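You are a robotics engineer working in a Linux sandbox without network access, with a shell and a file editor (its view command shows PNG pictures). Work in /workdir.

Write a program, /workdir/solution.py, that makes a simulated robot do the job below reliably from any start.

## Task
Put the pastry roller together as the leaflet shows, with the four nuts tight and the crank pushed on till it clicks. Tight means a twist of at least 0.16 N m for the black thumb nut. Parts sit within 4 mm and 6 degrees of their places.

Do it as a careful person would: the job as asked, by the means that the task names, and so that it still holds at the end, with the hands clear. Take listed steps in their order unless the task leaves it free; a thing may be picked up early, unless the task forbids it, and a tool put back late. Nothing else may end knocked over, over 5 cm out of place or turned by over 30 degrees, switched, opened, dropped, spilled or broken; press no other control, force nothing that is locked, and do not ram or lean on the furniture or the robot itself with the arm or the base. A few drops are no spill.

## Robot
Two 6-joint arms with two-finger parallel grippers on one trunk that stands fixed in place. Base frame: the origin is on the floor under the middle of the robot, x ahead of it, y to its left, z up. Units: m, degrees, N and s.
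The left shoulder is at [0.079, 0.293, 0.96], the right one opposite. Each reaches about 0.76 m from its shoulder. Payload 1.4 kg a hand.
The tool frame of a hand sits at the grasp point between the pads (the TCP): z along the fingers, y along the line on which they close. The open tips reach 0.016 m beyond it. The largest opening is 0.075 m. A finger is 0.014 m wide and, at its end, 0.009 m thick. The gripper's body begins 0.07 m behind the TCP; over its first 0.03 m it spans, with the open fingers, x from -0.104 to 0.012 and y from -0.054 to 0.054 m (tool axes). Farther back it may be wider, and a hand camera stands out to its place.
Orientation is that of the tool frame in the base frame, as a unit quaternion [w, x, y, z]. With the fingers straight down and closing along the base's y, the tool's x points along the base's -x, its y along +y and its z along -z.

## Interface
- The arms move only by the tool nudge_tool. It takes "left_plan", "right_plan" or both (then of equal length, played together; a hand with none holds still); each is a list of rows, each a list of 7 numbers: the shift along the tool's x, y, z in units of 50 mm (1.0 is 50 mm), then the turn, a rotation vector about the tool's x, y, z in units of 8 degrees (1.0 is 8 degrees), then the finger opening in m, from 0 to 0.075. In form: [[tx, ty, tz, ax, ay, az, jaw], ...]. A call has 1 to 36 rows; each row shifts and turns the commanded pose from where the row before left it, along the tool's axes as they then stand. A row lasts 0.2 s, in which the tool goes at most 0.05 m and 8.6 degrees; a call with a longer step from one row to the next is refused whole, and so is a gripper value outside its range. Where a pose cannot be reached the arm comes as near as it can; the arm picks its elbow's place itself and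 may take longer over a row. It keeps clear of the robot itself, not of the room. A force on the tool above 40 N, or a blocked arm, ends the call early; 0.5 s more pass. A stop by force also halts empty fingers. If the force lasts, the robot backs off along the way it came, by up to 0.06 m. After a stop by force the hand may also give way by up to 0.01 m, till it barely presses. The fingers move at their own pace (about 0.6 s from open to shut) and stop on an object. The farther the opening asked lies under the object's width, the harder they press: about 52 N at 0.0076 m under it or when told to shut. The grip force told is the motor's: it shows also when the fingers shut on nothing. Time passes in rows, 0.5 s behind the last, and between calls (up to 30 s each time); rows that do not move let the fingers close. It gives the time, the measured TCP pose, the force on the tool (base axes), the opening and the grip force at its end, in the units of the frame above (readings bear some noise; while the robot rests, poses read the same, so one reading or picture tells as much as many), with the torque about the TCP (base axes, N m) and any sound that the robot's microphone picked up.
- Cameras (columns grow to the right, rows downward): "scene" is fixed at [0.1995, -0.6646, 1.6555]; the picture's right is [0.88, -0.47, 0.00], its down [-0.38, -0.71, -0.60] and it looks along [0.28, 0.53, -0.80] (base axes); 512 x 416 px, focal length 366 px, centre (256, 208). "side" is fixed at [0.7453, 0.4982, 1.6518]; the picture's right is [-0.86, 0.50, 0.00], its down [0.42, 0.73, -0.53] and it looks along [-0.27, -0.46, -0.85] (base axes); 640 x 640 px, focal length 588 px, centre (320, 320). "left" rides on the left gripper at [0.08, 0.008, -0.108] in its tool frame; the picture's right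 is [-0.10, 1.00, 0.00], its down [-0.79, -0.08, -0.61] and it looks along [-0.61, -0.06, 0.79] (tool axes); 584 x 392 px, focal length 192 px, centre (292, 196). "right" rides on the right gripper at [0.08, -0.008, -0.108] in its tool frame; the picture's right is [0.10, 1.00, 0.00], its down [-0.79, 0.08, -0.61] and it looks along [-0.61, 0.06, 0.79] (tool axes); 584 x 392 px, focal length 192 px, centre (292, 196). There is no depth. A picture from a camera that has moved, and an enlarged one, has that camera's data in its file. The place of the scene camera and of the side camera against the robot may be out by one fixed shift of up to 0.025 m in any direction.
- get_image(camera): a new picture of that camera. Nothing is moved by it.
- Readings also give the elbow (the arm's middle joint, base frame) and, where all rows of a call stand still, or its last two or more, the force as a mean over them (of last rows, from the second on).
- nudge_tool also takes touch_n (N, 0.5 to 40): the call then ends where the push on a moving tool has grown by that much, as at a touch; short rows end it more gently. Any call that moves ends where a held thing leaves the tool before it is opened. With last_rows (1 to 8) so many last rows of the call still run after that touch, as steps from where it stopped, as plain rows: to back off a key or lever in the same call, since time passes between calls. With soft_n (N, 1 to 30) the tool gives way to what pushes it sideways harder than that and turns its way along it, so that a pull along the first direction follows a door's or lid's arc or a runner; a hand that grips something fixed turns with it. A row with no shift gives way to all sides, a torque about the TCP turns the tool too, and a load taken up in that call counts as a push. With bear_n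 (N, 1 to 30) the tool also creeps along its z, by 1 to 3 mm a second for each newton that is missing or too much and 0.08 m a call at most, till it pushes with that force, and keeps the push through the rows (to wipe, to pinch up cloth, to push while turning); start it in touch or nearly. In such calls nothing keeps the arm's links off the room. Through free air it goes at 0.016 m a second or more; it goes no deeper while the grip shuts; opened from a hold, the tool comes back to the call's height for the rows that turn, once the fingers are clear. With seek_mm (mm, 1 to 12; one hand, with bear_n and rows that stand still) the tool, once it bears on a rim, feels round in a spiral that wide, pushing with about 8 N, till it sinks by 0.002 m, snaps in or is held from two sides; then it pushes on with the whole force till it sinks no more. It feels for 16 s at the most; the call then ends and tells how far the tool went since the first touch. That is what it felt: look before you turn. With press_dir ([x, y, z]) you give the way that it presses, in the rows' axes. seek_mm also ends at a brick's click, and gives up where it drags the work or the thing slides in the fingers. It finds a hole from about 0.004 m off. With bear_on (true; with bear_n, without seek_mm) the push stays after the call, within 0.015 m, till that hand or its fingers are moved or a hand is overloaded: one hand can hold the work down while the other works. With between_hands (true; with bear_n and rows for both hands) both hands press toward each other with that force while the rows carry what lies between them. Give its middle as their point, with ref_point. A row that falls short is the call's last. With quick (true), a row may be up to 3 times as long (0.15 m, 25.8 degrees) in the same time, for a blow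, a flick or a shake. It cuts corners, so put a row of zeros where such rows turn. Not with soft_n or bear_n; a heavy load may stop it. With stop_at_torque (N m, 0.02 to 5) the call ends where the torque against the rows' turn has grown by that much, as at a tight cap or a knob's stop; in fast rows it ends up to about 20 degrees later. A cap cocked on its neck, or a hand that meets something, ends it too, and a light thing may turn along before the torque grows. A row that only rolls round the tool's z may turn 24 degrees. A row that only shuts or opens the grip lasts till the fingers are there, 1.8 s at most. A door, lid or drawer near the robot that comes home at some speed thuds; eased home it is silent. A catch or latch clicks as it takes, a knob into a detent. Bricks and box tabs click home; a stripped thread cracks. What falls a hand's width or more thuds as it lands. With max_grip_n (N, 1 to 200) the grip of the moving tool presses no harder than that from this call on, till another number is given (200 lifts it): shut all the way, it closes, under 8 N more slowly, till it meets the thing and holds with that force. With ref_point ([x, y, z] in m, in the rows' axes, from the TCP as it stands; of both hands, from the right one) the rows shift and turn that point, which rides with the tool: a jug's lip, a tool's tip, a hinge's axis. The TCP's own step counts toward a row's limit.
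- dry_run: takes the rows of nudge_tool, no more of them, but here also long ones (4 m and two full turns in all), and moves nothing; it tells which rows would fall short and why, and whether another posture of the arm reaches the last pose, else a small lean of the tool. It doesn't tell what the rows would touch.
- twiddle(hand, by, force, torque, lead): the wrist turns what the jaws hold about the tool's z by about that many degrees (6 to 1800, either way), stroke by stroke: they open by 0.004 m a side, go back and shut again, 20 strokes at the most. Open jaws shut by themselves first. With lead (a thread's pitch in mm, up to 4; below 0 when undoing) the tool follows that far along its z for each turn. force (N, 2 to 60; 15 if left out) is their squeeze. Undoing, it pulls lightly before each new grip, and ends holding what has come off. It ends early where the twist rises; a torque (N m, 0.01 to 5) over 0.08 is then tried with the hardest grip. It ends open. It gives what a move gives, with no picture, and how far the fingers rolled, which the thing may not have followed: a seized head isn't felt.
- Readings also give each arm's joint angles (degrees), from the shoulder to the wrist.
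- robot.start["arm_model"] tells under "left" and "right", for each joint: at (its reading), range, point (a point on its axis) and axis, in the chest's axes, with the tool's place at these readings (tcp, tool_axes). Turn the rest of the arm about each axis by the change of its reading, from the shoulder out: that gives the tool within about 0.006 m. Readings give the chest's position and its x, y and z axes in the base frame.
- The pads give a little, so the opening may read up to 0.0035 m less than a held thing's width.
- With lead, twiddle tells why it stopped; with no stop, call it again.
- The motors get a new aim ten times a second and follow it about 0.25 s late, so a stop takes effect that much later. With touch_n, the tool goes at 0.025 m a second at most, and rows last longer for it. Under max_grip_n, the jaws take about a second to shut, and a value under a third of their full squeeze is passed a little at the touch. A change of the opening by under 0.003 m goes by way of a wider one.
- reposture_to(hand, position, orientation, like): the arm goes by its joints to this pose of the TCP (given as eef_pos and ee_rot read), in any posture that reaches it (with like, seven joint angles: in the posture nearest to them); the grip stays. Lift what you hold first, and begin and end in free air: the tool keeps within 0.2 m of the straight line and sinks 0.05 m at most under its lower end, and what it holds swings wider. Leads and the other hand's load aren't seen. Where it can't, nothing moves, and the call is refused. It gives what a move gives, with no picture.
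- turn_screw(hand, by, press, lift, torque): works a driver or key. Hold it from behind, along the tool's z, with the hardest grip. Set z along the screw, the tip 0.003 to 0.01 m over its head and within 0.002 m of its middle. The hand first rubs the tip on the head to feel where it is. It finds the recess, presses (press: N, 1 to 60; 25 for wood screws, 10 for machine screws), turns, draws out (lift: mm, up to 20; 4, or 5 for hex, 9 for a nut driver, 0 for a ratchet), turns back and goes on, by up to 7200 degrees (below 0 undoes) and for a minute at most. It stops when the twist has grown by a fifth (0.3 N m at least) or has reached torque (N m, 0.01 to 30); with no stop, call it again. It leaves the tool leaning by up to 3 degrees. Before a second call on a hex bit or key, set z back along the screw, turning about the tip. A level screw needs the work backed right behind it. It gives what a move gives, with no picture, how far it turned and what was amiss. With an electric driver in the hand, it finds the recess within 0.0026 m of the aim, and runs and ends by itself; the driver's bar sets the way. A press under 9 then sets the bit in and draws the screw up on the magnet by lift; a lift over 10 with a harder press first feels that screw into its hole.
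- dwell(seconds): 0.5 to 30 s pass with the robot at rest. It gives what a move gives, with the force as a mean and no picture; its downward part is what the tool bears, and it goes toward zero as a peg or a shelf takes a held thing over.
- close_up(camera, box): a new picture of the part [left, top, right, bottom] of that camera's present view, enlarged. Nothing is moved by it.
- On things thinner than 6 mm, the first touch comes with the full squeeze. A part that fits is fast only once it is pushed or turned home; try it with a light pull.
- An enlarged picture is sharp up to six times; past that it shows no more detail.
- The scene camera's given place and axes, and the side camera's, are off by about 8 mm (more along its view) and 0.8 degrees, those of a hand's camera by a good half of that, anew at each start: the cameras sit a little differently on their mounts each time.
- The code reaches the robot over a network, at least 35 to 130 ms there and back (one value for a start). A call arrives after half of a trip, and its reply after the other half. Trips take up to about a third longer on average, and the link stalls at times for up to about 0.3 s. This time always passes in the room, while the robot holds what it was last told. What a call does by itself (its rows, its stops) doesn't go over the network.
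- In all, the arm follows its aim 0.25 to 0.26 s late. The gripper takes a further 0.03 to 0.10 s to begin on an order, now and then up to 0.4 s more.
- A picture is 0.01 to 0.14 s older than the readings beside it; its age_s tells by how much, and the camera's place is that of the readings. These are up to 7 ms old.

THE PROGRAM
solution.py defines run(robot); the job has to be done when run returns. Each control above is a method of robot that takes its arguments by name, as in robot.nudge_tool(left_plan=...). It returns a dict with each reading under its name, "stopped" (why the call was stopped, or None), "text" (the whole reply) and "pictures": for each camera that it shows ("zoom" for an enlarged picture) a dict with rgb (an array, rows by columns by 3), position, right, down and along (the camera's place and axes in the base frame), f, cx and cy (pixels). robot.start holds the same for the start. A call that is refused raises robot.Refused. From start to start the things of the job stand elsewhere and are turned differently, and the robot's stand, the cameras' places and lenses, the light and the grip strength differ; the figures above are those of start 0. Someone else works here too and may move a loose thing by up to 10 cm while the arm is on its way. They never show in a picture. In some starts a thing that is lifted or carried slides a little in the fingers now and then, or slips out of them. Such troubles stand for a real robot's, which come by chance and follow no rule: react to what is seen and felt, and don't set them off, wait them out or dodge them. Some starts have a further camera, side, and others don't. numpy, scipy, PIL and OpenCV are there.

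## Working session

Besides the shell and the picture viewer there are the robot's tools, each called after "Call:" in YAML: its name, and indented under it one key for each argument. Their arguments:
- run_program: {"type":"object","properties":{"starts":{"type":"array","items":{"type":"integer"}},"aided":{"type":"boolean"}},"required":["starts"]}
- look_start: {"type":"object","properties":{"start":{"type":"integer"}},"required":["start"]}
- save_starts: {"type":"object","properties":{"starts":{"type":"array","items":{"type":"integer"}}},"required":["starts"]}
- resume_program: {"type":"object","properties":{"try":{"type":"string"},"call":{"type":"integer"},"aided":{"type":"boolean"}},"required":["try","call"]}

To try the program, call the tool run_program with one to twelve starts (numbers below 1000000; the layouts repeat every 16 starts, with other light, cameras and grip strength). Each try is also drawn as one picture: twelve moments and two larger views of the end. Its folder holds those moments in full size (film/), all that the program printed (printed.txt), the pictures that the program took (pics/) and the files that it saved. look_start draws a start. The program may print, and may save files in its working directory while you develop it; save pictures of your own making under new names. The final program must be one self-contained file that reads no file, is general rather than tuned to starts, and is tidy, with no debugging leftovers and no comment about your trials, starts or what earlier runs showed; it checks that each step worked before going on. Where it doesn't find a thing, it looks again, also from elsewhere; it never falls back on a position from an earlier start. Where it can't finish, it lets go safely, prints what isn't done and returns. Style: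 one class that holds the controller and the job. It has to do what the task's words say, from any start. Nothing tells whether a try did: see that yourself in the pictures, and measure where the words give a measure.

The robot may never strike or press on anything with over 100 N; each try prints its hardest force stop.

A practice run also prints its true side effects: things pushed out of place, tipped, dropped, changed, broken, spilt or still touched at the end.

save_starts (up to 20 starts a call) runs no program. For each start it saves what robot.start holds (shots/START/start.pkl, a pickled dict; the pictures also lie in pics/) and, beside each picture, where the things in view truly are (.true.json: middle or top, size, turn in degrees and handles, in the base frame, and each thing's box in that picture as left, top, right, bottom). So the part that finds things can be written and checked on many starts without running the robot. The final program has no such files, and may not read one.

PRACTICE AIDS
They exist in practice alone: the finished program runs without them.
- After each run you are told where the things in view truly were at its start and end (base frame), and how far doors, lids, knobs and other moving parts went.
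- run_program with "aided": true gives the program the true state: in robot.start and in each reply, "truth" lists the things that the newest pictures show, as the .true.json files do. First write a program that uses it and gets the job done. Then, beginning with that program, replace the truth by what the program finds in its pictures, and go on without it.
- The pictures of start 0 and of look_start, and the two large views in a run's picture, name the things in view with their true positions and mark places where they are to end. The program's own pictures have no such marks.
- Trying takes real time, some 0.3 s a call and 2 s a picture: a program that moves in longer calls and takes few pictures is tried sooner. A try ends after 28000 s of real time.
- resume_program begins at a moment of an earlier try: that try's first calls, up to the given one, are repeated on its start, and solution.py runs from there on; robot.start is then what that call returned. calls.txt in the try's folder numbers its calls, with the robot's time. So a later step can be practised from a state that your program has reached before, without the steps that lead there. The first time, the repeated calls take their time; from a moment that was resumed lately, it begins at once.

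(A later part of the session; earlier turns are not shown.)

```bash
cd /workdir; sed -n 140,335p src/b_shape.py
```

```text
            pieces += [lines([(-11, y, z), (11, y, z)], face) for y in (6.6, -6.6)]
            pieces += [lines([(11 * side, 6.6 * np.cos(a), z - 6.6 * np.sin(a) * face[2])
                              for a in np.linspace(0, np.pi, 7)], EX * side, face)
                       for side in (1, -1)]
    return shape(*pieces, anchor=(0, 14, height / 2, colour), period=180, grain=4)


def roller_shape(end):
    return shape(rod((-56, 0, 0), (56, 0, 0), 19.4, STEEL),
                 rod((56, 0, 0), (end, 0, 0), 6, ends=(False, True), step=1.2),
                 rod((-84, 0, 0), (-56, 0, 0), 6, ends=(False, False)),
                 rod((-95, 0, 0), (-84, 0, 0), 20.8, WHITE),
                 anchor=(-89.5, 0, 0, RIDGED), period=360, grain=5)


def nut_shape():
    return shape(rod((0, 0, 6), (0, 0, 18), 13.2, BLACK, step=2),
                 rod((0, 0, 0), (0, 0, 6), 8.5, ends=(True, False)),
                 ring(18 * EZ, EZ, 4.3), ring(0 * EZ, -EZ, 4.3),
                 anchor=(0, 0, 11, BLACK), period=0, grain=3)


def crank_shape():
    return shape(rod((0, 0, 0), (20, 0, 0), 12.8, STEEL), ring(0 * EX, -EX, 6.3),
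                 box((14, 11, -8), (20, 58, 8)),
                 rod((30, 50, 0), (58, 50, 0), 11, BLACK, ends=(False, False), step=1.5),
                 rod((20, 50, 0), (65, 50, 0), 8, ends=(False, True), step=None),
                 anchor=(44, 50, 0, BLACK), period=360, grain=4)


def pan_shape():
    walls = [((-54, -27, 0), (54, -24, 25.5)), ((-54, 24, 0), (54, 27, 25.5)),
             ((-54, -27, 0), (-51, 27, 25.5)), ((51, -27, 0), (54, 27, 25.5))]
    outside = box((-53.8, -26.8, 0.5), (53.8, 26.8, 25), GOLD)
    rim = np.array([(-51, -24, 25), (51, -24, 25), (51, 24, 25), (-51, 24, 25), (-51, -24, 25)])
    return shape(piece(outside.edges, paint=outside.paint),
                 *[lines([a, b], EZ, np.cross(EZ, unit(b - a))) for a, b in zip(rim, rim[1:])],
                 *[box(low, high, step=None) for low, high in walls],
                 rounded=True, anchor=(0, 0, 13, GOLD), period=180, grain=5)


def feed_table_shape():
    return shape(box((-54, -27, 0), (-51, 27, 94), step=4), box((51, -27, 0), (54, 27, 94), step=4),
                 box((-51, -27, 76), (51, 27, 79), STEEL, step=4),
                 anchor=(0, 0, 79, STEEL), period=180, grain=6)


TRAY, TRAY_RIM, TRAY_FLOOR = np.array([168.5, 134.5, 0]), 13.5, 4


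def tray_shape():
    quarter, angle = grid(np.arange(4), (0.01, 30, 60, 89.99))
    outs = turn(Z, 90 * quarter + angle)[:, :3, 0]
    middles, pieces = np.sign(outs) * (TRAY - 18), []
    for k in range(len(outs)):
        middle, out = middles[[k - 1, k]], outs[[k - 1, k]]
        rim, inner, foot = middle + 18 * out + TRAY_RIM * EZ, middle + 15 * out, middle + 14 * out
        face = unit(out.sum(0))
        pieces += [lines(rim, EZ, face, step=8), lines(inner + TRAY_RIM * EZ, EZ, -face, step=8),
                   lines(foot, face, -EZ, step=8),
                   spots(np.linspace(*rim - 1.5 * out, 2 + int(norm(rim[1] - rim[0]) / 15)), EZ, TIN),
                   piece(solids=[np.r_[rim, foot, inner + TRAY_RIM * EZ, foot - 3 * out]])]
    return shape(*pieces, rounded=True)


SHAPES = {"base": base_shape(), "tray": tray_shape(),
          "cradle": shape(*[box((x - 7, -15, -21), (x + 7, 15, 4), step=None) for x in (68, -68)]),
          "riser": block_shape(40, GREEN, ()),
          "lower bearing": block_shape(20, GOLD, (20,)),
          "middle bearing": block_shape(40, WHITE, (0, 40)),
          "cap": block_shape(20, RED, (0,)),
          "long roller": roller_shape(100), "short roller": roller_shape(82),
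          "nut": nut_shape(), "pan": pan_shape(), "feed table": feed_table_shape(),
          "crank": crank_shape()}
BLOCKS = ("riser", "lower bearing", "middle bearing", "cap")


def rests(kind):
    """The ways in which a part can lie on the table, each with the turns that set it upright."""
    if "roller" in kind:
        return [(shift(z=25 * MM), 0)]
    if kind == "crank":
        return [*[(shift(z=13 * MM) @ turn(X, angle), 0) for angle in (-2, 182)],
                (shift(z=4 * MM) @ turn(Y, -90) @ turn(Z, 17), 1)]
    ways = [(np.eye(4), 0), (turn(X, 90), 1), (turn(X, 180), 2), (turn(Y, 90), 2)]
    if kind in FRAMES:
        ways.insert(1, (ways.pop()[0], 1))
    if kind in ("riser", "middle bearing"):
        del ways[2]
    if kind == "nut":
        del ways[3]
    return [(shift(z=-act(way, SHAPES[kind].corners)[:, 2].min()) @ way, turns) for way, turns in ways]


# The outline of a finger as the hand's camera sees it; y counts from the pad.
FINGER_OUTLINE = [(7, 21.6, -44.4), (7, 17.7, -35), (7, 13.3, -24.5), (7, 8.3, -12.5),
                  (7, 7.2, -8.9), (7, 5.6, 0.2), (7, 4.2, 8.3), (7, 2.6, 16.8), (7, 0.1, 16),
                  (-3.9, 0.3, 17.6), (-7.5, 0.2, 13.1), (-11.5, 0.2, 8.6), (-17.1, 0.2, 2.7),
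                  (-23.8, 0.6, -5.2), (-30.7, 1.2, -12.2), (-38.7, 1.7, -21.4), (-43.9, 2.1, -26.9)]
# Its sections: z, the x of its back, its thickness.
FINGER_SECTIONS = [(16, -7, 9), (-14, -37, 9.5), (-60, -104, 27)]
FINGER = shape(*[piece(solids=[[(x, y, z) for z, back, thick in FINGER_SECTIONS[k:k + 2]
                                for x in (7, back) for y in (0, thick)]]) for k in (0, 1)])
PALM = shape(box((-104, -54, -100), (12, 54, -60), step=None),
             rod((-44, 0, -260), (-44, 0, -100), 42, ends=(False, False), step=None),
             box((68, -24, -132), (101, 24, -98), step=None),
             box((0, -15, -150), (68, 15, -112), step=None))
PALM_SKIN = np.r_[skin(PALM.solids, 18 * MM),
                  np.stack(grid(np.linspace(-104, 12, 18), np.linspace(-54, 54, 17), [-59]), 1) * MM]


def finger_poses(gap):
    return [np.diag([1, side, 1, 1]) @ shift(y=gap / 2) for side in (1, -1)]


def hand_skin(gap):
    shut = np.r_[PALM_SKIN, FINGER.skin, FINGER.skin * [1, -1, 1]]
    sides = np.repeat([0, 0.5, -0.5], [len(PALM_SKIN), len(FINGER.skin), len(FINGER.skin)])
    return shut + np.multiply.outer(gap, np.outer(sides, EY))


def fingers_shape(gap):
    return shape(*[lines((np.array(FINGER_OUTLINE) + [0, gap / MM / 2, 0]) * [1, side, 1],
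                         np.array([0.6, 0, -0.8]), step=1.5) for side in (1, -1)])


# ------------------------------------------------------------------------------ holds and seats

PAD = 9 * MM                                 # from the TCP to the middle of the finger tips


def block_grips(height):
    return [(X, 22, grid([0], (0, 14, -14, 28, -28), height - np.array([15, 12, 8, 4.5, 1, -1.5]))),
            (Z, height, grid((0, 4.5, -4.5), (15, -15, 31, -31), [height / 2]))]


# How a part can be held: its axis along which the fingers close, its width there, and where.
GRIPS = {"riser": block_grips(40), "middle bearing": block_grips(40),
         "lower bearing": block_grips(20), "cap": block_grips(20),
         "long roller": [(Y, 38.8, grid((-3, 12, -18), [0], [0]))],
         "short roller": [(Y, 38.8, grid((-3, 12, -18), [0], [0]))],
         "nut": [(Y, 27.6, grid([0], [0], (8, 11.5, 14, 17, 19.5)))],
         "pan": [(Y, 54, grid((0, 20, -20, 38, -38), [0], (12, 17, 22))),
                 (Y, 3, grid((0, 20, -20, 36, -36), (25.5, -25.5), (16, 22)))],
         "feed table": [(Y, 54, grid((0, 20, -20), [0], [77])),
                        (X, 3, grid((52.5, -52.5), (0, 14, -14), (91, 94)))],
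         "crank": [(X, 51, grid([39.5], (50, 53), (0, 3))), (X, 20, grid([10], [0], (2, 5))),
                   (Y, 25.6, grid([3.5], [0], [2])), (Z, 25.6, grid([12], [0], [0]))]}


def holds(kind, lying):
    """The tool's poses in a part's frame that hold it from above if it lies in one of the given
    poses, with their widths and costs."""
    poses, widths, costs = [], [], []
    for axis, width, points in GRIPS[kind]:
        points = np.stack(points, 1) * MM
        index, flip, pitch = grid(np.arange(len(points)), (0, 180), np.arange(0, 360, 7.5))
        frame = (turn(Z, 90), np.eye(4), turn(X, 90))[axis]
        poses.append(shift(*points[index].T) @ frame @ turn(Z, flip) @ turn(Y, pitch) @ shift(z=-PAD))
        widths.append(np.full(len(index), width * MM))
        depths = (act(lying, SHAPES[kind].corners)[..., 2:].max(1) - act(lying, points)[..., 2]).max(0)
        costs.append(norm((points[index] - SHAPES[kind].skin.mean(0))[:, :2], axis=1) / 0.015
                     + 6 * ramp(depths[index], 4.5 * MM, -1.5 * MM) + ramp(depths[index], 12 * MM, 4.5 * MM))
    poses, widths, costs = map(np.concatenate, (poses, widths, costs))
    tools = lying[:, None] @ poses
    usable = ((tools[..., 2, 2] < -0.55) & (np.abs(tools[..., 2, 1]) < 0.3)).any(0)
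    if "roller" in kind:
        usable &= poses[:, 2, 2] < 0
    return Record(poses=poses[usable], widths=widths[usable], costs=costs[usable])


def spins(kind):
    """The turns of a round part in its own frame that leave it as it is."""
    if "roller" in kind:
        return turn(X, np.arange(0, 360, 7.5))
    return turn(Z, np.arange(0, 360, 15) if kind == "nut" else [0])


def twins(kind):
    """All the turns of a part in its own frame that leave it as it is."""
    return turn(Z, [0, 180]) if kind in (*BLOCKS, *FRAMES) else spins(kind)


def seat(kind, x, y, z):
    """A part's place on the base (mm).

    It has all the part's poses there with their costs, its way in, the distance at which the part
    meets a rim if it is off, its play at that rim, how far it may sink by itself, and the poses in
    which it may be found after that.
    """
    poses, way_in, rim, play, drop = twins(kind), (STUD_TOP + 8 - z) * EZ, STUD_TOP - z, 2.4, 0
    if kind in BLOCKS:
        drop = min(32, 134 - z)
    elif kind in FRAMES:
        way_in, rim, drop = 20 * EZ, 7, 45
    elif "roller" in kind:
```

```bash
cd /workdir; sed -n 1,340p src/d_ctl.py
```

```text
# ------------------------------------------------------------------------------- the workplace

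TABLE = 0.74                                 # first guess; the base's own height corrects it
BENCH = (0.15, 0.78, -0.68, 0.70)            # where parts are looked for: x0, x1, y0, y1
CELL, MAP_CORNER, MAP_SIZE = 2 * MM, np.array([-0.2, -0.9]), (580, 900)
MARGINS = np.array([1.5, 5, 12, 24]) * MM    # the grades of clearance
PACES = np.array([10, 10, 15, 25, 38]) * MM    # the length of a row at each of them
TRUNK = shape(box((-100, -420, 0), (160, 420, 876), step=None),
              *[rod((60, y, 0), (60, y, 1000), 52, step=None) for y in (300, -300)])
# The robot itself keeps these balls around its hand (x, y, z, radius) off a box around its trunk.
GUARD_BALLS = np.array([(x, y * side, z, radius) for side in (1, -1) for x, y, z, radius in (
    (2, 56, -32, 41), (-15, 38, -87, 55), (-116, 63, -66, 30), (87, 6, -147, 42))]) * MM
GUARD_BOX = np.array([0.132, 0.42, 0.87])
KIT = {"cap": 2, "lower bearing": 2, "riser": 2, "pan": 1, "middle bearing": 2, "short roller": 2,
       "crank": 1, "nut": 4, "feed table": 1}    # both rollers look like the short one from afar
LIKELY, FOUND, PLAIN, SURE = 0.3, 0.36, 0.45, 0.55    # merits of a part that is found in pictures
HOVER = 0.045 * EZ                           # from where a lying part is approached
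LIFT = shift(*np.outer(HOVER, [0, 1]))
SEAT_ROOM, STAND_ROOM = 10 * MM, 20 * MM     # how far the fingers open to let go
DETOUR = 16                                  # the cost above which a regrasp is considered
STRAIN = 30                                  # the cost above which a far part is drawn nearer
STROKE, STROKE_STEP = 210, 3                 # the longest turn of a nut in one grip, and its steps
THREAD, NUT_GAP = 1.25 * MM, 44 * MM
TIGHT = 0.36                                 # N m as read; well over the 0.16 N m that are asked for
NO_BLOCKS = np.zeros((0, 12, 4))


class Setback(Exception):
    """A step did not work out; the thing, if one is named, has to be looked for anew."""

    def __init__(self, message, thing=None):
        super().__init__(message)
        self.thing = thing


def thing_at(kind, pose):
    """A thing in the workplace.

    Once it is built in, its seat is its pose in the base's frame; it is home when that is checked.
    """
    return Record(kind=kind, body=SHAPES[kind], pose=pose, seat=None, home=False, misses=0,
                  regrasps=0, astray=False, missing=False)


def centre_of(thing):
    return act(thing.pose, thing.body.skin).mean(0)


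def resting(thing):
    """The way in which a thing lies, and the turns that set it upright."""
    return max(rests(thing.kind), key=lambda way: abs(way[0][2, :3] @ thing.pose[2, :3] + 0.01))


def map_cells(points):
    """Where points lie in a map of the workplace."""
    cells = ((points[..., :2] - MAP_CORNER) / CELL + 0.5).astype(int)
    return cells[..., 0].clip(0, MAP_SIZE[0] - 1), cells[..., 1].clip(0, MAP_SIZE[1] - 1)


class Assembler:
    """The controller of both arms and the job that they do."""

    def __init__(self, robot):
        self.robot = robot
        count = len(ARM_ERRORS)
        self.state = np.r_[np.zeros(2 * count), 0.42, 0, TABLE, 0]
        self.doubt = np.diag(np.r_[ARM_ERRORS, ARM_ERRORS, 0.3, 0.3, 0.03, 90] ** 2)
        self.arms = [Record(name=name, slots=slice(k * count, (k + 1) * count), way=np.zeros(6),
                            stickiness=np.full(6, 0.9), jaw=0.075, load=None, grip=None, mount=None,
                            white=np.ones(3), mishaps=[])
                     for k, name in enumerate(SIDE)]
        self.base = thing_at("base", None)
        self.base.missing = True
        self.things, self.dice = [], np.random.default_rng(0)
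        self.far, self.level, self.clicked, self.attempt = 0.62, None, False, None
        self.read(robot.start)
        for arm in self.arms:
            arm.aim = arm.q

    # -------------------------------------------------------------------------------- the arms

    def read(self, reply):
        self.reply = reply
        self.clicked |= "snap" in str(reply.get("heard"))
        for arm in self.arms:
            a, mirror = reply[arm.name + "_joint angles"], -SIDE[arm.name]
            arm.q = np.array([mirror * a[0], a[1], a[3], a[4], mirror * (a[5] - 90), mirror * a[6]])
            arm.gap = reply[arm.name + "_finger_gap"]

    def pose(self, arm, q=None):
        return true_pose(arm.name, arm.q if q is None else q, self.state[arm.slots])

    def joints(self, arm, pose):
        return true_joints(arm.name, pose, self.state[arm.slots])

    def send(self, arm, aims, **options):
        """Plays a row for each of the aims, or more if it is far; tells whether all of them ran."""
        aims = np.r_[[arm.aim], np.clip(aims, JOINT_LOW - OVERRUN, JOINT_HIGH + OVERRUN)]
        poses = forward(arm.name, aims)[0]
        length, angle = apart(poses[:-1], poses[1:])
        excess = np.maximum(length / 0.046, angle / 8)
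        aims = np.concatenate([np.linspace(a, b, 2 + int(count))[1:]
                               for a, b, count in zip(aims, aims[1:], excess)])
        for part in np.split(aims, range(36, len(aims), 36)):
            poses = forward(arm.name, np.r_[[arm.aim], part])[0]
            rows = untwist(inv(poses[:-1]) @ poses[1:]) / np.repeat([0.05, 8], 3)
            plan = [[*row, float(arm.jaw)] for row in rows.tolist()]
            try:
                self.read(self.robot.nudge_tool(**{arm.name + "_plan": plan}, **options))
            except self.robot.Refused as refusal:
                raise Setback(f"a move was refused ({refusal})") from refusal
            arm.aim = part[-1]
            if self.reply["stopped"] or "out of reach" in self.reply["text"]:
                if not self.reply["stopped"]:
                    self.relax(arm)
                arm.aim, arm.way = arm.q, np.zeros(6)
                return False
        return True

    def relax(self, arm):
        """Takes back an aim that the arm could not reach."""
        position, orientation, like = (self.reply[arm.name + key]
                                       for key in ("_eef_pos", "_ee_rot", "_joint angles"))
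        with suppress(self.robot.Refused):
            self.read(self.robot.reposture_to(hand=arm.name, position=position,
                                              orientation=orientation, like=like))

    @staticmethod
    def lag(arm, q):
        return friction(q) * arm.stickiness * arm.way

    def follow(self, arm, path, pace=0.035, rest=0, **options):
        """Moves along a path of joint angles at a pace (m a row), leading the joints' friction."""
        path = np.array(path)
        tools = forward(arm.name, path)[0]
        length, angle = apart(tools[:-1], tools[1:])
        pace = np.broadcast_to(pace, len(path))[1:]
        clock = np.r_[0, np.cumsum(np.maximum(length / pace, angle / np.minimum(6.3, 400 * pace)))]
        ticks = np.linspace(0, clock[-1], int(np.ceil(clock[-1] + 1e-6)) + 1)[1:]
        if len(ticks) > 3:
            ticks = np.r_[ticks[:-1], clock[-1] - 0.3, clock[-1]]
        rows = np.stack([np.interp(ticks, clock, joint) for joint in path.T], 1)
        offset = arm.aim - path[0] - self.lag(arm, path[0])
        aims, turning = [], path[0]
        for q in rows:
            moves = (q - turning) * arm.way > 0
            moves |= np.abs(q - turning) > 0.07
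            arm.way = np.where(moves, np.sign(q - turning), arm.way)
            turning = np.where(moves, q, turning)
            aims.append(turning + offset + self.lag(arm, turning))
        return self.send(arm, aims + aims[-1:] * rest, **options)

    def reach(self, arm, poses):
        """Joint angles for some poses; the tool leans outward where it has to."""
        swing, leans = self.joints(arm, poses)[:, 0], np.arange(0, 30, 0.5)[:, None]
        leaning = turn(Z, swing) @ turn(Y, -leans) @ turn(Z, -swing) @ poses
        leaning[..., :3, 3] = origin(poses)
        q = self.joints(arm, leaning)
        best = (slack(q).clip(None, 0) - 0.1 * leans).argmax(0)
        return q[best, np.arange(len(poses))].clip(JOINT_LOW, JOINT_HIGH)

    def straight(self, arm, start, goal):
        distance, angle = apart(start, goal)
        count = 2 + int(max(distance / 0.005, angle / 2))
        return np.r_[[self.joints(arm, start)],
                     self.reach(arm, between(start, goal, np.linspace(0, 1, count)[1:]))]

    def legs(self, arm, poses):
        return np.concatenate([self.straight(arm, a, b) for a, b in zip(poses, poses[1:])])

    def glide(self, arm, goal, pace=0.015, start=None, **options):
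        """Moves the tool along a straight line."""
        start = self.pose(arm) if start is None else start
        return self.follow(arm, self.straight(arm, start, goal), pace, **options)

    def settle(self, arm, goal, within, way=np.zeros(3), tries=4):
        """Corrects the tool's pose in free air till the readings agree with the goal; a joint that
        turns back shows by its overshoot how much friction it has."""
        for _ in range(tries):
            before = arm.way
            if miss(self.pose(arm), goal, way) < within or not self.glide(arm, goal):
                break
            overshoot = (arm.q - self.reach(arm, goal[None])[0]) * (arm.way - before) / 2
            arm.stickiness = np.clip(arm.stickiness - 0.25 * overshoot / friction(arm.q), 0.4, 1.25)

    def strain(self, arm, force):
        """How far the joints' aims have to lead for the load to bear with a force at its origin."""
        places = origin(self.pose(arm, arm.q + 0.01 * np.eye(7, 6)) @ arm.grip)
        return np.degrees(np.degrees((places[:6] - places[6]) / 0.01 @ force) / STIFFNESS)

    def ease(self, arm):
        """Takes the strain off the arm without moving it."""
        self.send(arm, np.linspace(arm.aim, arm.q + self.lag(arm, arm.q), 5))

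    def set_jaws(self, arm, opening):
        arm.jaw = opening
        self.send(arm, np.tile(arm.aim, (2 + int(abs(opening - arm.gap) / 0.03), 1)))

    # ----------------------------------------------------------------------------- clear paths

    def standing(self, without=None):
        return [t for t in self.things
                if t is not without and not any(t is arm.load for arm in self.arms)]

    def relief(self, floor=0.025, without=None, coming=()):
        """Height maps of the workplace, one for each grade of clearance; the coming seats count
        as filled."""
        standing = self.standing(without) + [thing_at(s.kind, self.base.pose @ s.pose) for s in coming]
        bodies = [(t.body, t.pose) for t in standing] + [(TRUNK, np.eye(4))]
        solids = [act(pose, corners) for body, pose in bodies for corners in body.solids]
        heights = np.zeros(MAP_SIZE, np.float32)
        for corners in sorted(solids, key=lambda c: c[:, 2].max()):
            cells = np.round((corners[:, 1::-1] - MAP_CORNER[::-1]) / CELL * 16).astype(np.int32)
            cv2.fillConvexPoly(heights, cv2.convexHull(cells), float(corners[:, 2].max()), shift=4)
        # Beyond the farthest part stand other things, the tall leaflet among them.
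        self.far = max([self.far] + [act(t.pose, t.body.corners)[:, 0].max() for t in standing])
        beyond = MAP_CORNER[0] + CELL * np.arange(MAP_SIZE[0])[:, None] - self.far - 0.025
        heights = np.maximum(heights, self.table() + np.maximum(
            0.16 if self.level is None else floor, np.where(beyond > 0, 2.5 * beyond, -1)))
        discs = [cv2.getStructuringElement(cv2.MORPH_ELLIPSE, (2 * int(m / CELL) + 1,) * 2)
                 for m in MARGINS]
        return np.stack([cv2.dilate(heights.astype(np.float32), disc) + margin
                         for disc, margin in zip(discs, MARGINS)], -1)

    def table(self):
        return self.state[-2]

    @staticmethod
    def sunk(relief, points):
        """How deep a cloud of points lies in each of the height maps."""
        return (relief[map_cells(points)] - points[..., 2:]).max(-2)

    def shortfall(self, arm, relief, q, gap, load=None):
        """How much higher hand, forearm and load (points in the tool's frame) have to be for
        each grade of clearance."""
        read, elbow, wrist = forward(arm.name, q)
        forearm = wrist[..., None, :] + np.linspace(0, 0.8, 18)[:, None] * (elbow - wrist)[..., None, :]
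        hand = act(self.pose(arm, q), hand_skin(gap) if load is None else np.r_[hand_skin(gap), load])
        rims = self.table() + 0.014 - hand[..., :len(PALM_SKIN), 2].min(-1, keepdims=True)
        beyond = np.abs(act(read, GUARD_BALLS[:, :3])) - GUARD_BOX
        overhang = (GUARD_BALLS[:, 3:] + MARGINS) ** 2 - (beyond[..., :2].clip(0) ** 2).sum(-1)[..., None]
        guard = np.where(overhang > 0, np.sqrt(np.abs(overhang)) - beyond[..., 2:], -1).max(-2)
        return np.maximum(np.maximum(self.sunk(relief, hand), np.maximum(guard, rims)),
                          self.sunk(relief, forearm - 0.035 * EZ)[..., [2, 2, 3, 3]])

    def clearance(self, *arguments):
        """How many of the margins are kept; 0 is a collision."""
        return (self.shortfall(*arguments) < 0).sum(-1)

    def load_skin(self, arm):
        return None if arm.load is None else act(arm.grip, arm.load.body.skin)

    def back_off(self, arm, gap=0.0):
        """Lifts the hand straight up till it is clear of everything, also when opened to the gap."""
        for _ in range(5):
            if self.clearance(arm, self.relief(), arm.q, max(arm.gap, gap), self.load_skin(arm)) > 1:
                break
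            self.glide(arm, shift(z=0.03) @ self.pose(arm))

    def open_freely(self, arm, gap):
        if gap > arm.gap + 3 * MM:
            self.back_off(arm, gap)
        self.set_jaws(arm, gap)

    def route(self, arm, goal, relief):
        """The lowest clear path to the goal's joint angles, and the clearance along it."""
        gap, load = max(arm.gap, arm.jaw), self.load_skin(arm)
        ends, best = to_polar(np.array([arm.q, goal])), (-np.inf, None, None)
        reach = UPPER_ARM + FOREARM - 0.004
        for tilt, rise, pull in zip(*grid((0, 12, 24), (-1, 0, 0.03, 0.06, 0.1, 0.15, 0.21), (0, 0.06))):
            if best[0] > (-100 if tilt else -1):
                break
            vias = ends - [0, pull, 0, tilt, 0, 0]
            vias[:, 2] = np.maximum(vias[:, 2], min(0.38, ends[:, 2].max() + rise))
            vias[:, 1] = np.clip(vias[:, 1], 0.14, np.sqrt(reach ** 2 - vias[:, 2] ** 2))
            corners = [ends[0], *(vias if rise >= 0 or pull else []), ends[1]]
            path = [ends[:1]]
            for a, b in zip(corners, corners[1:]):
                count = 1 + int(norm((b - a) * [0.008, 1, 1, 0.004, 0.004, 0.002]) / 0.011)
                path.append(np.linspace(a, b, count + 1)[1:])
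            limits = np.minimum(JOINT_LOW, arm.q), np.maximum(JOINT_HIGH, arm.q)
            path = np.clip(from_polar(np.concatenate(path)), *limits)
            grades = self.clearance(arm, relief, path, gap, load)
            places = origin(self.pose(arm, path))
            wanted = np.minimum(*(grades[k] + norm(places - places[k], axis=1) // 0.035
                                  for k in (0, -1))).clip(0, len(MARGINS))
            merit = -np.sum(np.maximum(0, wanted - grades) * np.where(grades, 1, 100))
            if merit > best[0]:
                best = merit, path, grades
        return best[1:] if best[0] > -100 else (None, None)

    def travel(self, arm, goal, relief=None):
        """Takes the arm to the goal's joint angles, the other one being out of the way."""
        for other in self.arms:
            if other is not arm and np.abs(other.q - self.rest_joints(other)).max() > 12:
                self.drive(other, self.rest_joints(other), self.relief())
        return self.drive(arm, goal, self.relief() if relief is None else relief)

    def drive(self, arm, goal, relief):
        path, grades = self.route(arm, goal, relief)
        if path is None:
            return False
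        strides = norm(np.diff(origin(self.pose(arm, path)), axis=0), axis=1)
        braking = 0.01 + 0.3 * (strides.sum() - np.r_[0, np.cumsum(strides)])
        if not self.follow(arm, path, np.minimum(PACES[grades], braking), rest=1):
            return False
        if arm.load is None:
            arm.aim = (arm.aim + arm.q + self.lag(arm, arm.q)) / 2
        return True

    @staticmethod
    def rest_joints(arm):
        return np.array([50 * SIDE[arm.name], -10, 112, 74, 0, 0])

    # -------------------------------------------------------------------------------- pictures

    def expose(self, arm, box):
        """The data of a new picture, and the camera's place on the hand by the last readings."""
        reply = (self.robot.get_image(camera=arm.name) if box is None else
                 self.robot.close_up(camera=arm.name, box=[float(b) for b in box]))
        data = next(iter(reply["pictures"].values()))
        camera = shift(*data["position"])
        camera[:3, :3] = np.c_[data["right"], data["down"], data["along"]]
        return data, twist(untwist(inv(forward(arm.name, arm.q)[0]) @ camera))

    def photo(self, arm, box=None):
        """A picture of the arm's camera, enlarged to the box if one is given; it is taken anew
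        if the arm still sways."""
        data, mount = self.expose(arm, box)
        if arm.mount is None:
            arm.mount = arm.nominal = mount
            arm.f, arm.size = data["f"], np.shape(data["rgb"])[1::-1]
        for _ in range(3):
            if apart(mount, arm.nominal)[0] > 2.5 * MM:
                self.read(self.robot.dwell(seconds=1.5))
                data, mount = self.expose(arm, box)
        rgb = np.asarray(data["rgb"])
        return self.register(Record(
            arm=arm, q=arm.q, gap=arm.gap, rgb=rgb, f=data["f"], white=arm.white, colours=None,
            centre=np.array([data["cx"], data["cy"]]) - 0.5,
```

```bash
cd /workdir; sed -n 340,660p src/d_ctl.py
```

```text
            centre=np.array([data["cx"], data["cy"]]) - 0.5,
            smooth=cv2.GaussianBlur(rgb.astype(np.float32), (0, 0), 0.7)))

    def register(self, picture):
        """Places a picture by the present calibration."""
        picture.tool = self.pose(picture.arm, picture.q)
        picture.pose = picture.tool @ picture.arm.mount
        picture.blocks = np.concatenate([planes_at(PALM, picture.tool)[:2]] + [
            planes_at(FINGER, picture.tool @ finger) for finger in finger_poses(picture.gap)]
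            + [TRUNK.planes[:1]])
        return picture

    def photo_of(self, arm, points, border=0.02):
        """A picture enlarged to just show the points with a border around them."""
        size = np.array(arm.size)
        camera = Record(pose=self.pose(arm) @ arm.mount, f=arm.f, centre=size / 2)
        padded = points[:, None] + border * np.r_[AXES, -AXES]
        pixels = project(camera, padded.reshape(-1, 3)).clip(0, size)
        half = size / 2 * np.clip((np.ptp(pixels, axis=0) / size).max(), 1 / 6, 1)
        middle = np.clip((pixels.min(0) + pixels.max(0)) / 2, half, size - half)
        return self.photo(arm, np.r_[middle - half, middle + half] if half[0] < 0.48 * size[0] else None)

    def viewpoints(self, arm, target, distance, relief):
        """Yields joint angles from which the camera looks down on the target, best first."""
        yaw, pitch, roll, farther = grid(np.arange(-120, 121, 15), np.arange(-40, 51, 7.5),
                                         (-30, -20, -10, 0, 10, 20, 30), (1, 1.2))
        sight = np.array([-0.19, 0, 0.98])
        tools = (shift(*target) @ hanging(yaw, pitch, roll)
                 @ shift(*(-origin(arm.mount) - np.outer(farther * distance, sight)).T))
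        q = self.joints(arm, tools)
        slant = np.degrees(np.arccos(-tools[:, 2, :3] @ sight))
        cost = (0.7 * np.abs(slant - 15) + 0.2 * np.abs(yaw) + 0.2 * np.abs(roll) + 40 * farther
                + 0.05 * np.abs(q - arm.q).max(1)
                + 50 * hidden(TRUNK.planes[:1], target - 0.025 * EX, origin(tools @ arm.mount)))
        usable = np.flatnonzero(slack(q) > 3)
        for k in usable[np.argsort(cost[usable])][:400]:
            if self.clearance(arm, relief, q[k], max(arm.gap, arm.jaw), self.load_skin(arm)) > 3:
                yield q[k], cost[k]

    def look_at(self, arm, target, distance, unlike=()):
        """Brings the camera over the target, in a posture unlike the given ones."""
        relief = self.relief()
        views = self.viewpoints(arm, target, distance, relief)
        if len(unlike):
            views = sorted(views, key=lambda view: view[1] - min(
                min(50, norm((view[0] - q) * [1, 1, 1, 1, 1, 0.5])) for q in unlike))
        return any(self.travel(arm, q, relief) for (q, _), _ in zip(views, range(4)))

    # ----------------------------------------------------------------------------- calibration

    def calibrate_mount(self, arm):
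        """Finds the camera's place on the hand from the fingers, and its colour cast."""
        picture = self.photo(arm, (146, 150, 438, 346))
        picture.blocks, fingers = NO_BLOCKS, fingers_shape(arm.gap)
        doubt = spread(np.array([4, 4, 8]), 0.3, inv(arm.mount))
        starts = arm.mount[:3, :3] @ np.array(grid((-6, 0, 6), (-6, 0, 6), (-6, 6))) * MM
        best = max((fit(fingers, start, [picture], doubt, (3, 1.5, 0.7, 0.3), mean=picture.tool)
                    for start in picture.tool @ shift(*starts)), key=lambda found: found.score)
        if best.score > 0.5:
            arm.mount = inv(best.pose) @ picture.pose
        backs = np.stack(grid([7 * MM], (arm.gap / 2 + 6 * MM) * np.array([1, -1]),
                              np.linspace(-35, -15, 20) * MM), 1)
        grey = np.median(sample(picture.smooth, project(picture, act(best.pose, backs))[None])[0], 0)
        arm.white = (grey / grey.mean()).astype(np.float32)
        return best.score > 0.5

    def base_pose(self, state):
        return shift(*np.moveaxis(state[..., -4:-1], -1, 0)) @ turn(Z, state[..., -1])

    def machine(self):
        """The base and the blocks on it as one body, and the solids that may hide it."""
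        built = [t for t in self.things if t.home and t.kind in BLOCKS]
        return (combined([(self.base.body, np.eye(4))] + [(t.body, t.seat) for t in built]),
                self.blocks(self.base, *built))

    def sight_base(self, pictures, widths=(3, 1.5, 0.7, 0.4), start=None, least=0.3):
        """Fits the base in pictures from one posture and updates the calibration with that.

        Gives the fit, with the base's pose as the hand has to take it in this posture.
        """
        arm, q = pictures[0].arm, pictures[0].q
        tool, base = self.register(pictures[0]).tool, self.base_pose(self.state)
        for picture in pictures[1:]:
            self.register(picture)
        nudges = np.r_[ARM_ERRORS, ARM_ERRORS, MM, MM, MM, 1] * 0.01
        states = self.state + np.diag(nudges)
        seen = inv(base) @ tool @ inv(true_pose(arm.name, q, states[:, arm.slots]))
        slopes = untwist(seen @ self.base_pose(states)).T / nudges
        wobble = slopes[:, arm.slots][:, -6:]
        self.doubt[-4:, -4:] += np.diag([0.2 * MM, 0.2 * MM, 0, 0.05]) ** 2
        doubt = slopes @ self.doubt @ slopes.T + wobble @ spread(0.8, 0.15) @ wobble.T
        body, blocks = self.machine()
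        found = fit(body, base if start is None else start, pictures, doubt, widths, blocks, base)
        found.good = found.score > least and found.share > 0.03
        if not found.good:
            found.pose = base
            return found
        gain = self.doubt @ slopes.T @ inv(doubt)
        left = inv(inv(doubt) + found.information) + spread(0.2, 0.03)
        self.state = self.state + gain @ untwist(inv(base) @ found.pose)
        self.doubt = self.doubt - gain @ (doubt - left) @ gain.T
        self.base.pose = self.base_pose(self.state)
        for thing in self.things:
            if thing.home:
                thing.pose = self.base.pose @ thing.seat
        found.pose = self.pose(arm, q) @ inv(tool) @ found.pose
        return found

    def base_guesses(self, picture, glimpse):
        """Yields poses that the base may have near a glimpse of it, bare or built on."""
        yield from sweep(self.base.body, shift(z=self.table()), picture, around(glimpse, 0.1), 2)
        if self.things:
            body, (x, y, yaw) = self.machine()[0], grid(*[np.linspace(-0.04, 0.04, 5)] * 2, (-12, 0, 12))
            doubt = spread(np.array([30, 30, 3]), np.array([1, 1, 10]))
            yield max((fit(body, start, [picture], doubt, (14, 10, 7, 4, 2))
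                       for start in glimpse @ shift(x, y) @ turn(Z, yaw)), key=lambda f: f.score).pose

    def find_base(self, arm):
        """Searches for the base from several places; gives the picture that shows it."""
        body, rest = self.base.body, shift(z=self.table())
        known = [] if self.base.pose is None else [self.base.pose]
        for place in known + [shift(0.42, y * SIDE[arm.name]) @ rest for y in (0.12, -0.1, 0.35)]:
            self.look_at(arm, origin(place), 0.42)
            for glimpse in known + sweep(body, rest, self.photo(arm), BENCH, 1):
                if norm(origin(glimpse - place)) > 0.04:
                    self.look_at(arm, origin(glimpse), 0.42)
                picture = self.photo_of(arm, act(glimpse, body.corners), 0.05)
                for start in self.base_guesses(picture, glimpse):
                    state, doubt = self.state.copy(), self.doubt.copy()
                    if self.base.missing:
                        self.state[-4:-2], self.state[-1] = origin(start)[:2], heading(start)
                        self.doubt[-4:, -4:] += np.diag([0.05, 0.05, 0, 20]) ** 2
                    if self.sight_base([picture], (10, 7, 4, 2, 1), start, 0.38).good:
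                        self.base.missing = False
                        return picture
                    self.state, self.doubt = state, doubt
        raise Setback("the base was not found", self.base)

    def calibrate(self):
        """Has each arm look at the base in several postures."""
        prior, pictures = self.doubt.copy(), []
        for arm in self.arms[::-1]:
            self.set_jaws(arm, 0.075)
            self.photo(arm)
            self.look_at(arm, (0.42, 0.12 * SIDE[arm.name], self.table()), 0.42)
            self.calibrate_mount(arm)
            own = [self.find_base(arm)]
            for _ in range(4):
                self.look_at(arm, origin(self.base.pose) + 0.04 * EZ, 0.34, [picture.q for picture in own])
                own.append(self.photo_of(arm, act(self.base.pose, self.base.body.corners)))
                self.sight_base(own[-1:], (10, 6, 3, 1.5, 0.7))
            pictures += own
        self.doubt = prior
        for picture in pictures:
            self.sight_base([picture])
        self.things.append(self.base)

    # ----------------------------------------------------------------------- finding the parts

    def blocks(self, thing, *excepted):
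        """The solids of the other things that may hide this one."""
        others = [(arm.load, self.pose(arm) @ arm.grip) for arm in self.arms if arm.load is not None]
        others += [(t, t.pose) for t in self.standing() if t.kind not in ("tray", "cradle")]
        return np.concatenate([NO_BLOCKS] + [
            planes_at(t.body, pose) for t, pose in others if norm(origin(pose - thing.pose)) < 0.25
            and not any(t is other for other in (thing, *excepted))])

    def judge(self, thing, pictures, doubt):
        """Rates a supposed part by all the pictures, and takes its pose from the clearest one."""
        total, weights, clearest, start = 0.0, 0.0, 0.0, thing.pose
        for picture in pictures:
            if in_view(picture, act(start, thing.body.corners)).mean() < 0.45:
                continue
            blocks = self.blocks(thing)
            found = fit(thing.body, start, [picture], spread(*doubt, start), (4, 2.5, 1.5, 0.8), blocks)
            merit = found.score * (0.5 + 0.5 * colour_match(thing.body, found.pose, picture, blocks))
            total, weights = total + merit * found.share ** 2, weights + found.share ** 2
            clearness = merit * found.share * picture.f / norm(origin(picture.pose - start)) ** 0.5
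            if clearness > clearest:
                thing.pose, clearest = found.pose, clearness
        thing.merit = total / (weights + 0.25)
        return thing

    @staticmethod
    def overlaps(thing, others):
        body = thing.body
        core = act(thing.pose, 0.75 * body.skin + 0.25 * body.skin.mean(0))
        width = np.ptp(body.corners, axis=0)[:2].min()
        return any(norm(centre_of(other) - centre_of(thing)) < 0.8 * width if other.kind == thing.kind else
                   (planes_at(other.body, other.pose) @ np.c_[core, np.ones(len(core))].T
                    < 2 * MM).all(1).any(0).mean() > 0.15 for other in others)

    def search(self, kind, count, pictures, area=BENCH, astray=False):
        """The likeliest parts of a kind that the pictures show besides the known things.

        Parts that have gone astray may lie on any side, and aslant on top of something.
        """
        body, tried, chosen = SHAPES[kind], [], []
        doubt = np.array([(7, 7, 7), (6, 6, 6)] if astray else [(7, 7, 2.5), (1, 1, 5)])
        for rest, _ in rests(kind)[:None if astray else 1]:
            for picture in pictures:
                for start in sweep(body, shift(z=self.table() + 2 * MM) @ rest, picture, area, count + 1):
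                    found = fit(body, start, [picture], spread(*doubt, start), (4, 2.5, 1.5, 0.8))
                    thing = thing_at(kind, found.pose)
                    if found.score < 0.42 or self.overlaps(thing, self.things + [
                            t for t in chosen if t.merit > SURE and not astray]):
                        continue
                    tried.append(self.judge(thing, pictures, doubt))
                    chosen = []
                    for thing in sorted(tried, key=lambda t: -t.merit):
                        if thing.merit > LIKELY and not self.overlaps(thing, chosen):
                            chosen.append(thing)
                if sum(thing.merit > SURE for thing in chosen) >= count:
                    break
        return chosen[:count]

    def find_trays(self, pictures):
        """Finds the trays as grey rectangles on the table."""
        step, yaws, scores = 5 * MM, np.arange(-90, 90, 3), []
        xs, ys = (np.arange(0, size * CELL, step) + corner for size, corner in zip(MAP_SIZE, MAP_CORNER))
        points = np.stack(grid(xs, ys, [self.table() + TRAY_RIM * MM]), 1)
        grey = sum(in_view(picture, points).reshape(len(xs), -1) * (sample(
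            colour_maps(picture)[TIN], project(picture, points).reshape(len(xs), -1, 2)) - 0.5)
            for picture in pictures).clip(-0.5, 0.5)
        around_middle = np.stack(grid(*[np.arange(-50, 51) * step] * 2, [0]), 1)
        for yaw in yaws:
            beyond = (np.abs(act(turn(Z, -yaw), around_middle)) - TRAY * MM)[:, :2].max(1)
            rim = np.where(np.abs(beyond) < 0.025, -np.sign(beyond), 0).reshape(101, 101)
            scores.append(cv2.filter2D(grey, -1, rim / np.abs(rim).sum()))
        scores = np.array(scores) * ((xs > BENCH[0]) & (xs < BENCH[1]))[:, None]
        for _ in range(2):
            k, i, j = np.unravel_index(scores.argmax(), scores.shape)
            if scores[k, i, j] > 0.25:
                tray = thing_at("tray", shift(xs[i], ys[j], self.table()) @ turn(Z, yaws[k]))
                tray.pose = fit(tray.body, tray.pose, pictures, spread(np.array([5, 5, 0.01]), np.array(
                    [0.01, 0.01, 2])), (5, 3.5, 2.5), self.blocks(tray)).pose
                self.things.append(tray)
            scores[:, np.hypot(xs[:, None] - xs[i], ys - ys[j]) < 0.3] = 0

    def loose(self, *kinds):
        return [t for t in self.things if t.kind in kinds and t.seat is None]

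    def nearer_arm(self, point):
        return self.arms[int(point[1] < 0)]

    def name_roller(self, roller):
        """Tells from a close look which way round a roller lies, and how long its shaft is."""
        arm = self.nearer_arm(origin(roller.pose))
        self.look_at(arm, origin(roller.pose), 0.27)
        picture = self.photo_of(arm, act(roller.pose, roller.body.corners), 0.03)
        roller.pose = max((locate(roller.body, pose, picture, spread(np.array([7, 5, 3]), 2), NO_BLOCKS)
                           for pose in roller.pose @ turn(Z, [0, 180])), key=lambda f: f.merit).pose
        stub = shape(rod((85, 0, 0), (100, 0, 0), 6, ends=(False, True), step=1))
        roller.stub = fit(stub, roller.pose, [picture], spread(0.7, 0.3), (1.2, 0.7)).score

    def overview(self, offset=0.0):
        """Pictures that cover the whole bench."""
        pictures = []
        for x, y in ((0.29, 0.2), (0.29, 0.47), (0.46, 0.47), (0.63, 0.47), (0.63, 0.2), (0.46, 0.2),
                     (0.29, -0.07), (0.29, -0.33), (0.46, -0.33), (0.63, -0.33), (0.63, -0.07), (0.46, -0.07)):
            arm = self.nearer_arm((x, y))
            if self.look_at(arm, (x, y + origin(self.base.pose)[1] + offset, self.table()), 0.4):
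                pictures.append(self.photo(arm, (146, 0, 438, 196)))
        return pictures

    def survey(self):
        """Finds the parts and the trays, and marks the level ground between them."""
        pictures = []
        for offset in (0, 0.09, -0.09):
            pictures = self.overview(offset) + pictures
            for kind, count in KIT.items():
                if len(self.loose(kind)) < count:
                    self.things += self.search(kind, count - len(self.loose(kind)), pictures)
            if len(self.loose(*KIT)) == sum(KIT.values()):
                break
        else:
            raise Setback("some of the parts were not found")
        self.find_trays(pictures)
        self.bed_down()
        self.far, level = 0.0, np.zeros(MAP_SIZE, np.uint8)
        bounds = self.loose("base", "tray") if len(self.loose("tray")) == 2 else self.things
        corners = np.concatenate([act(t.pose, t.body.corners) for t in bounds])[:, 1::-1]
        cells = np.round((corners - MAP_CORNER[::-1]) / CELL).astype(np.int32)
        self.level = cv2.fillConvexPoly(level, cv2.convexHull(cells), 1) > 0
        rollers = self.loose("short roller")
        for roller in rollers:
            self.name_roller(roller)
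            self.things.append(thing_at("cradle", roller.pose))
        longer = max(rollers, key=lambda roller: roller.stub)
        longer.kind, longer.body = "long roller", SHAPES["long roller"]

    def find_near(self, kind, guesses):
        """Looks closely for a part at some guesses and around the first; gives the likeliest."""
        spot, pictures = np.r_[origin(guesses[0])[:2], self.table() + 0.03], []
        arm = self.nearer_arm(spot)
        for _ in range(3):
            if self.look_at(arm, spot, 0.33, [picture.q for picture in pictures]):
                pictures.append(self.photo_of(arm, spot[None], 0.14))
        found = [self.judge(thing_at(kind, pose), pictures, (6, 5)) for pose in guesses]
        found = [t for t in found if not self.overlaps(t, self.things)]
        found += self.search(kind, 1, pictures, around(guesses[0], 0.2), astray=True)
        found = sorted((t for t in found if t.merit > FOUND), key=lambda t: -t.merit)[:1]
        for t in found:
            t.pose = fit(t.body, t.pose, pictures, spread(8, 6), (4, 2.5, 1.5), self.blocks(t)).pose
        return found

    def refind(self, thing, guesses=()):
        """Looks for a part that was moved or dropped: at some guesses, around its last place, and
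        then everywhere."""
        self.things = [t for t in self.things if t is not thing]
        found = self.find_near(thing.kind, [thing.pose, *guesses])
        area = BENCH[0], self.far + 0.04, *BENCH[2:]
        for offset in (0, 0.09):
            if all(t.merit < PLAIN for t in found):
                for glimpse in self.search(thing.kind, 3, self.overview(offset), area, astray=True):
                    if all(t.merit < SURE for t in found):
                        found += [t for t in self.find_near(thing.kind, [glimpse.pose]) if t.merit > PLAIN]
        self.things.append(thing)
        if found:
            thing.pose = max(found, key=lambda t: t.merit).pose
            thing.missing, thing.astray = False, True
```

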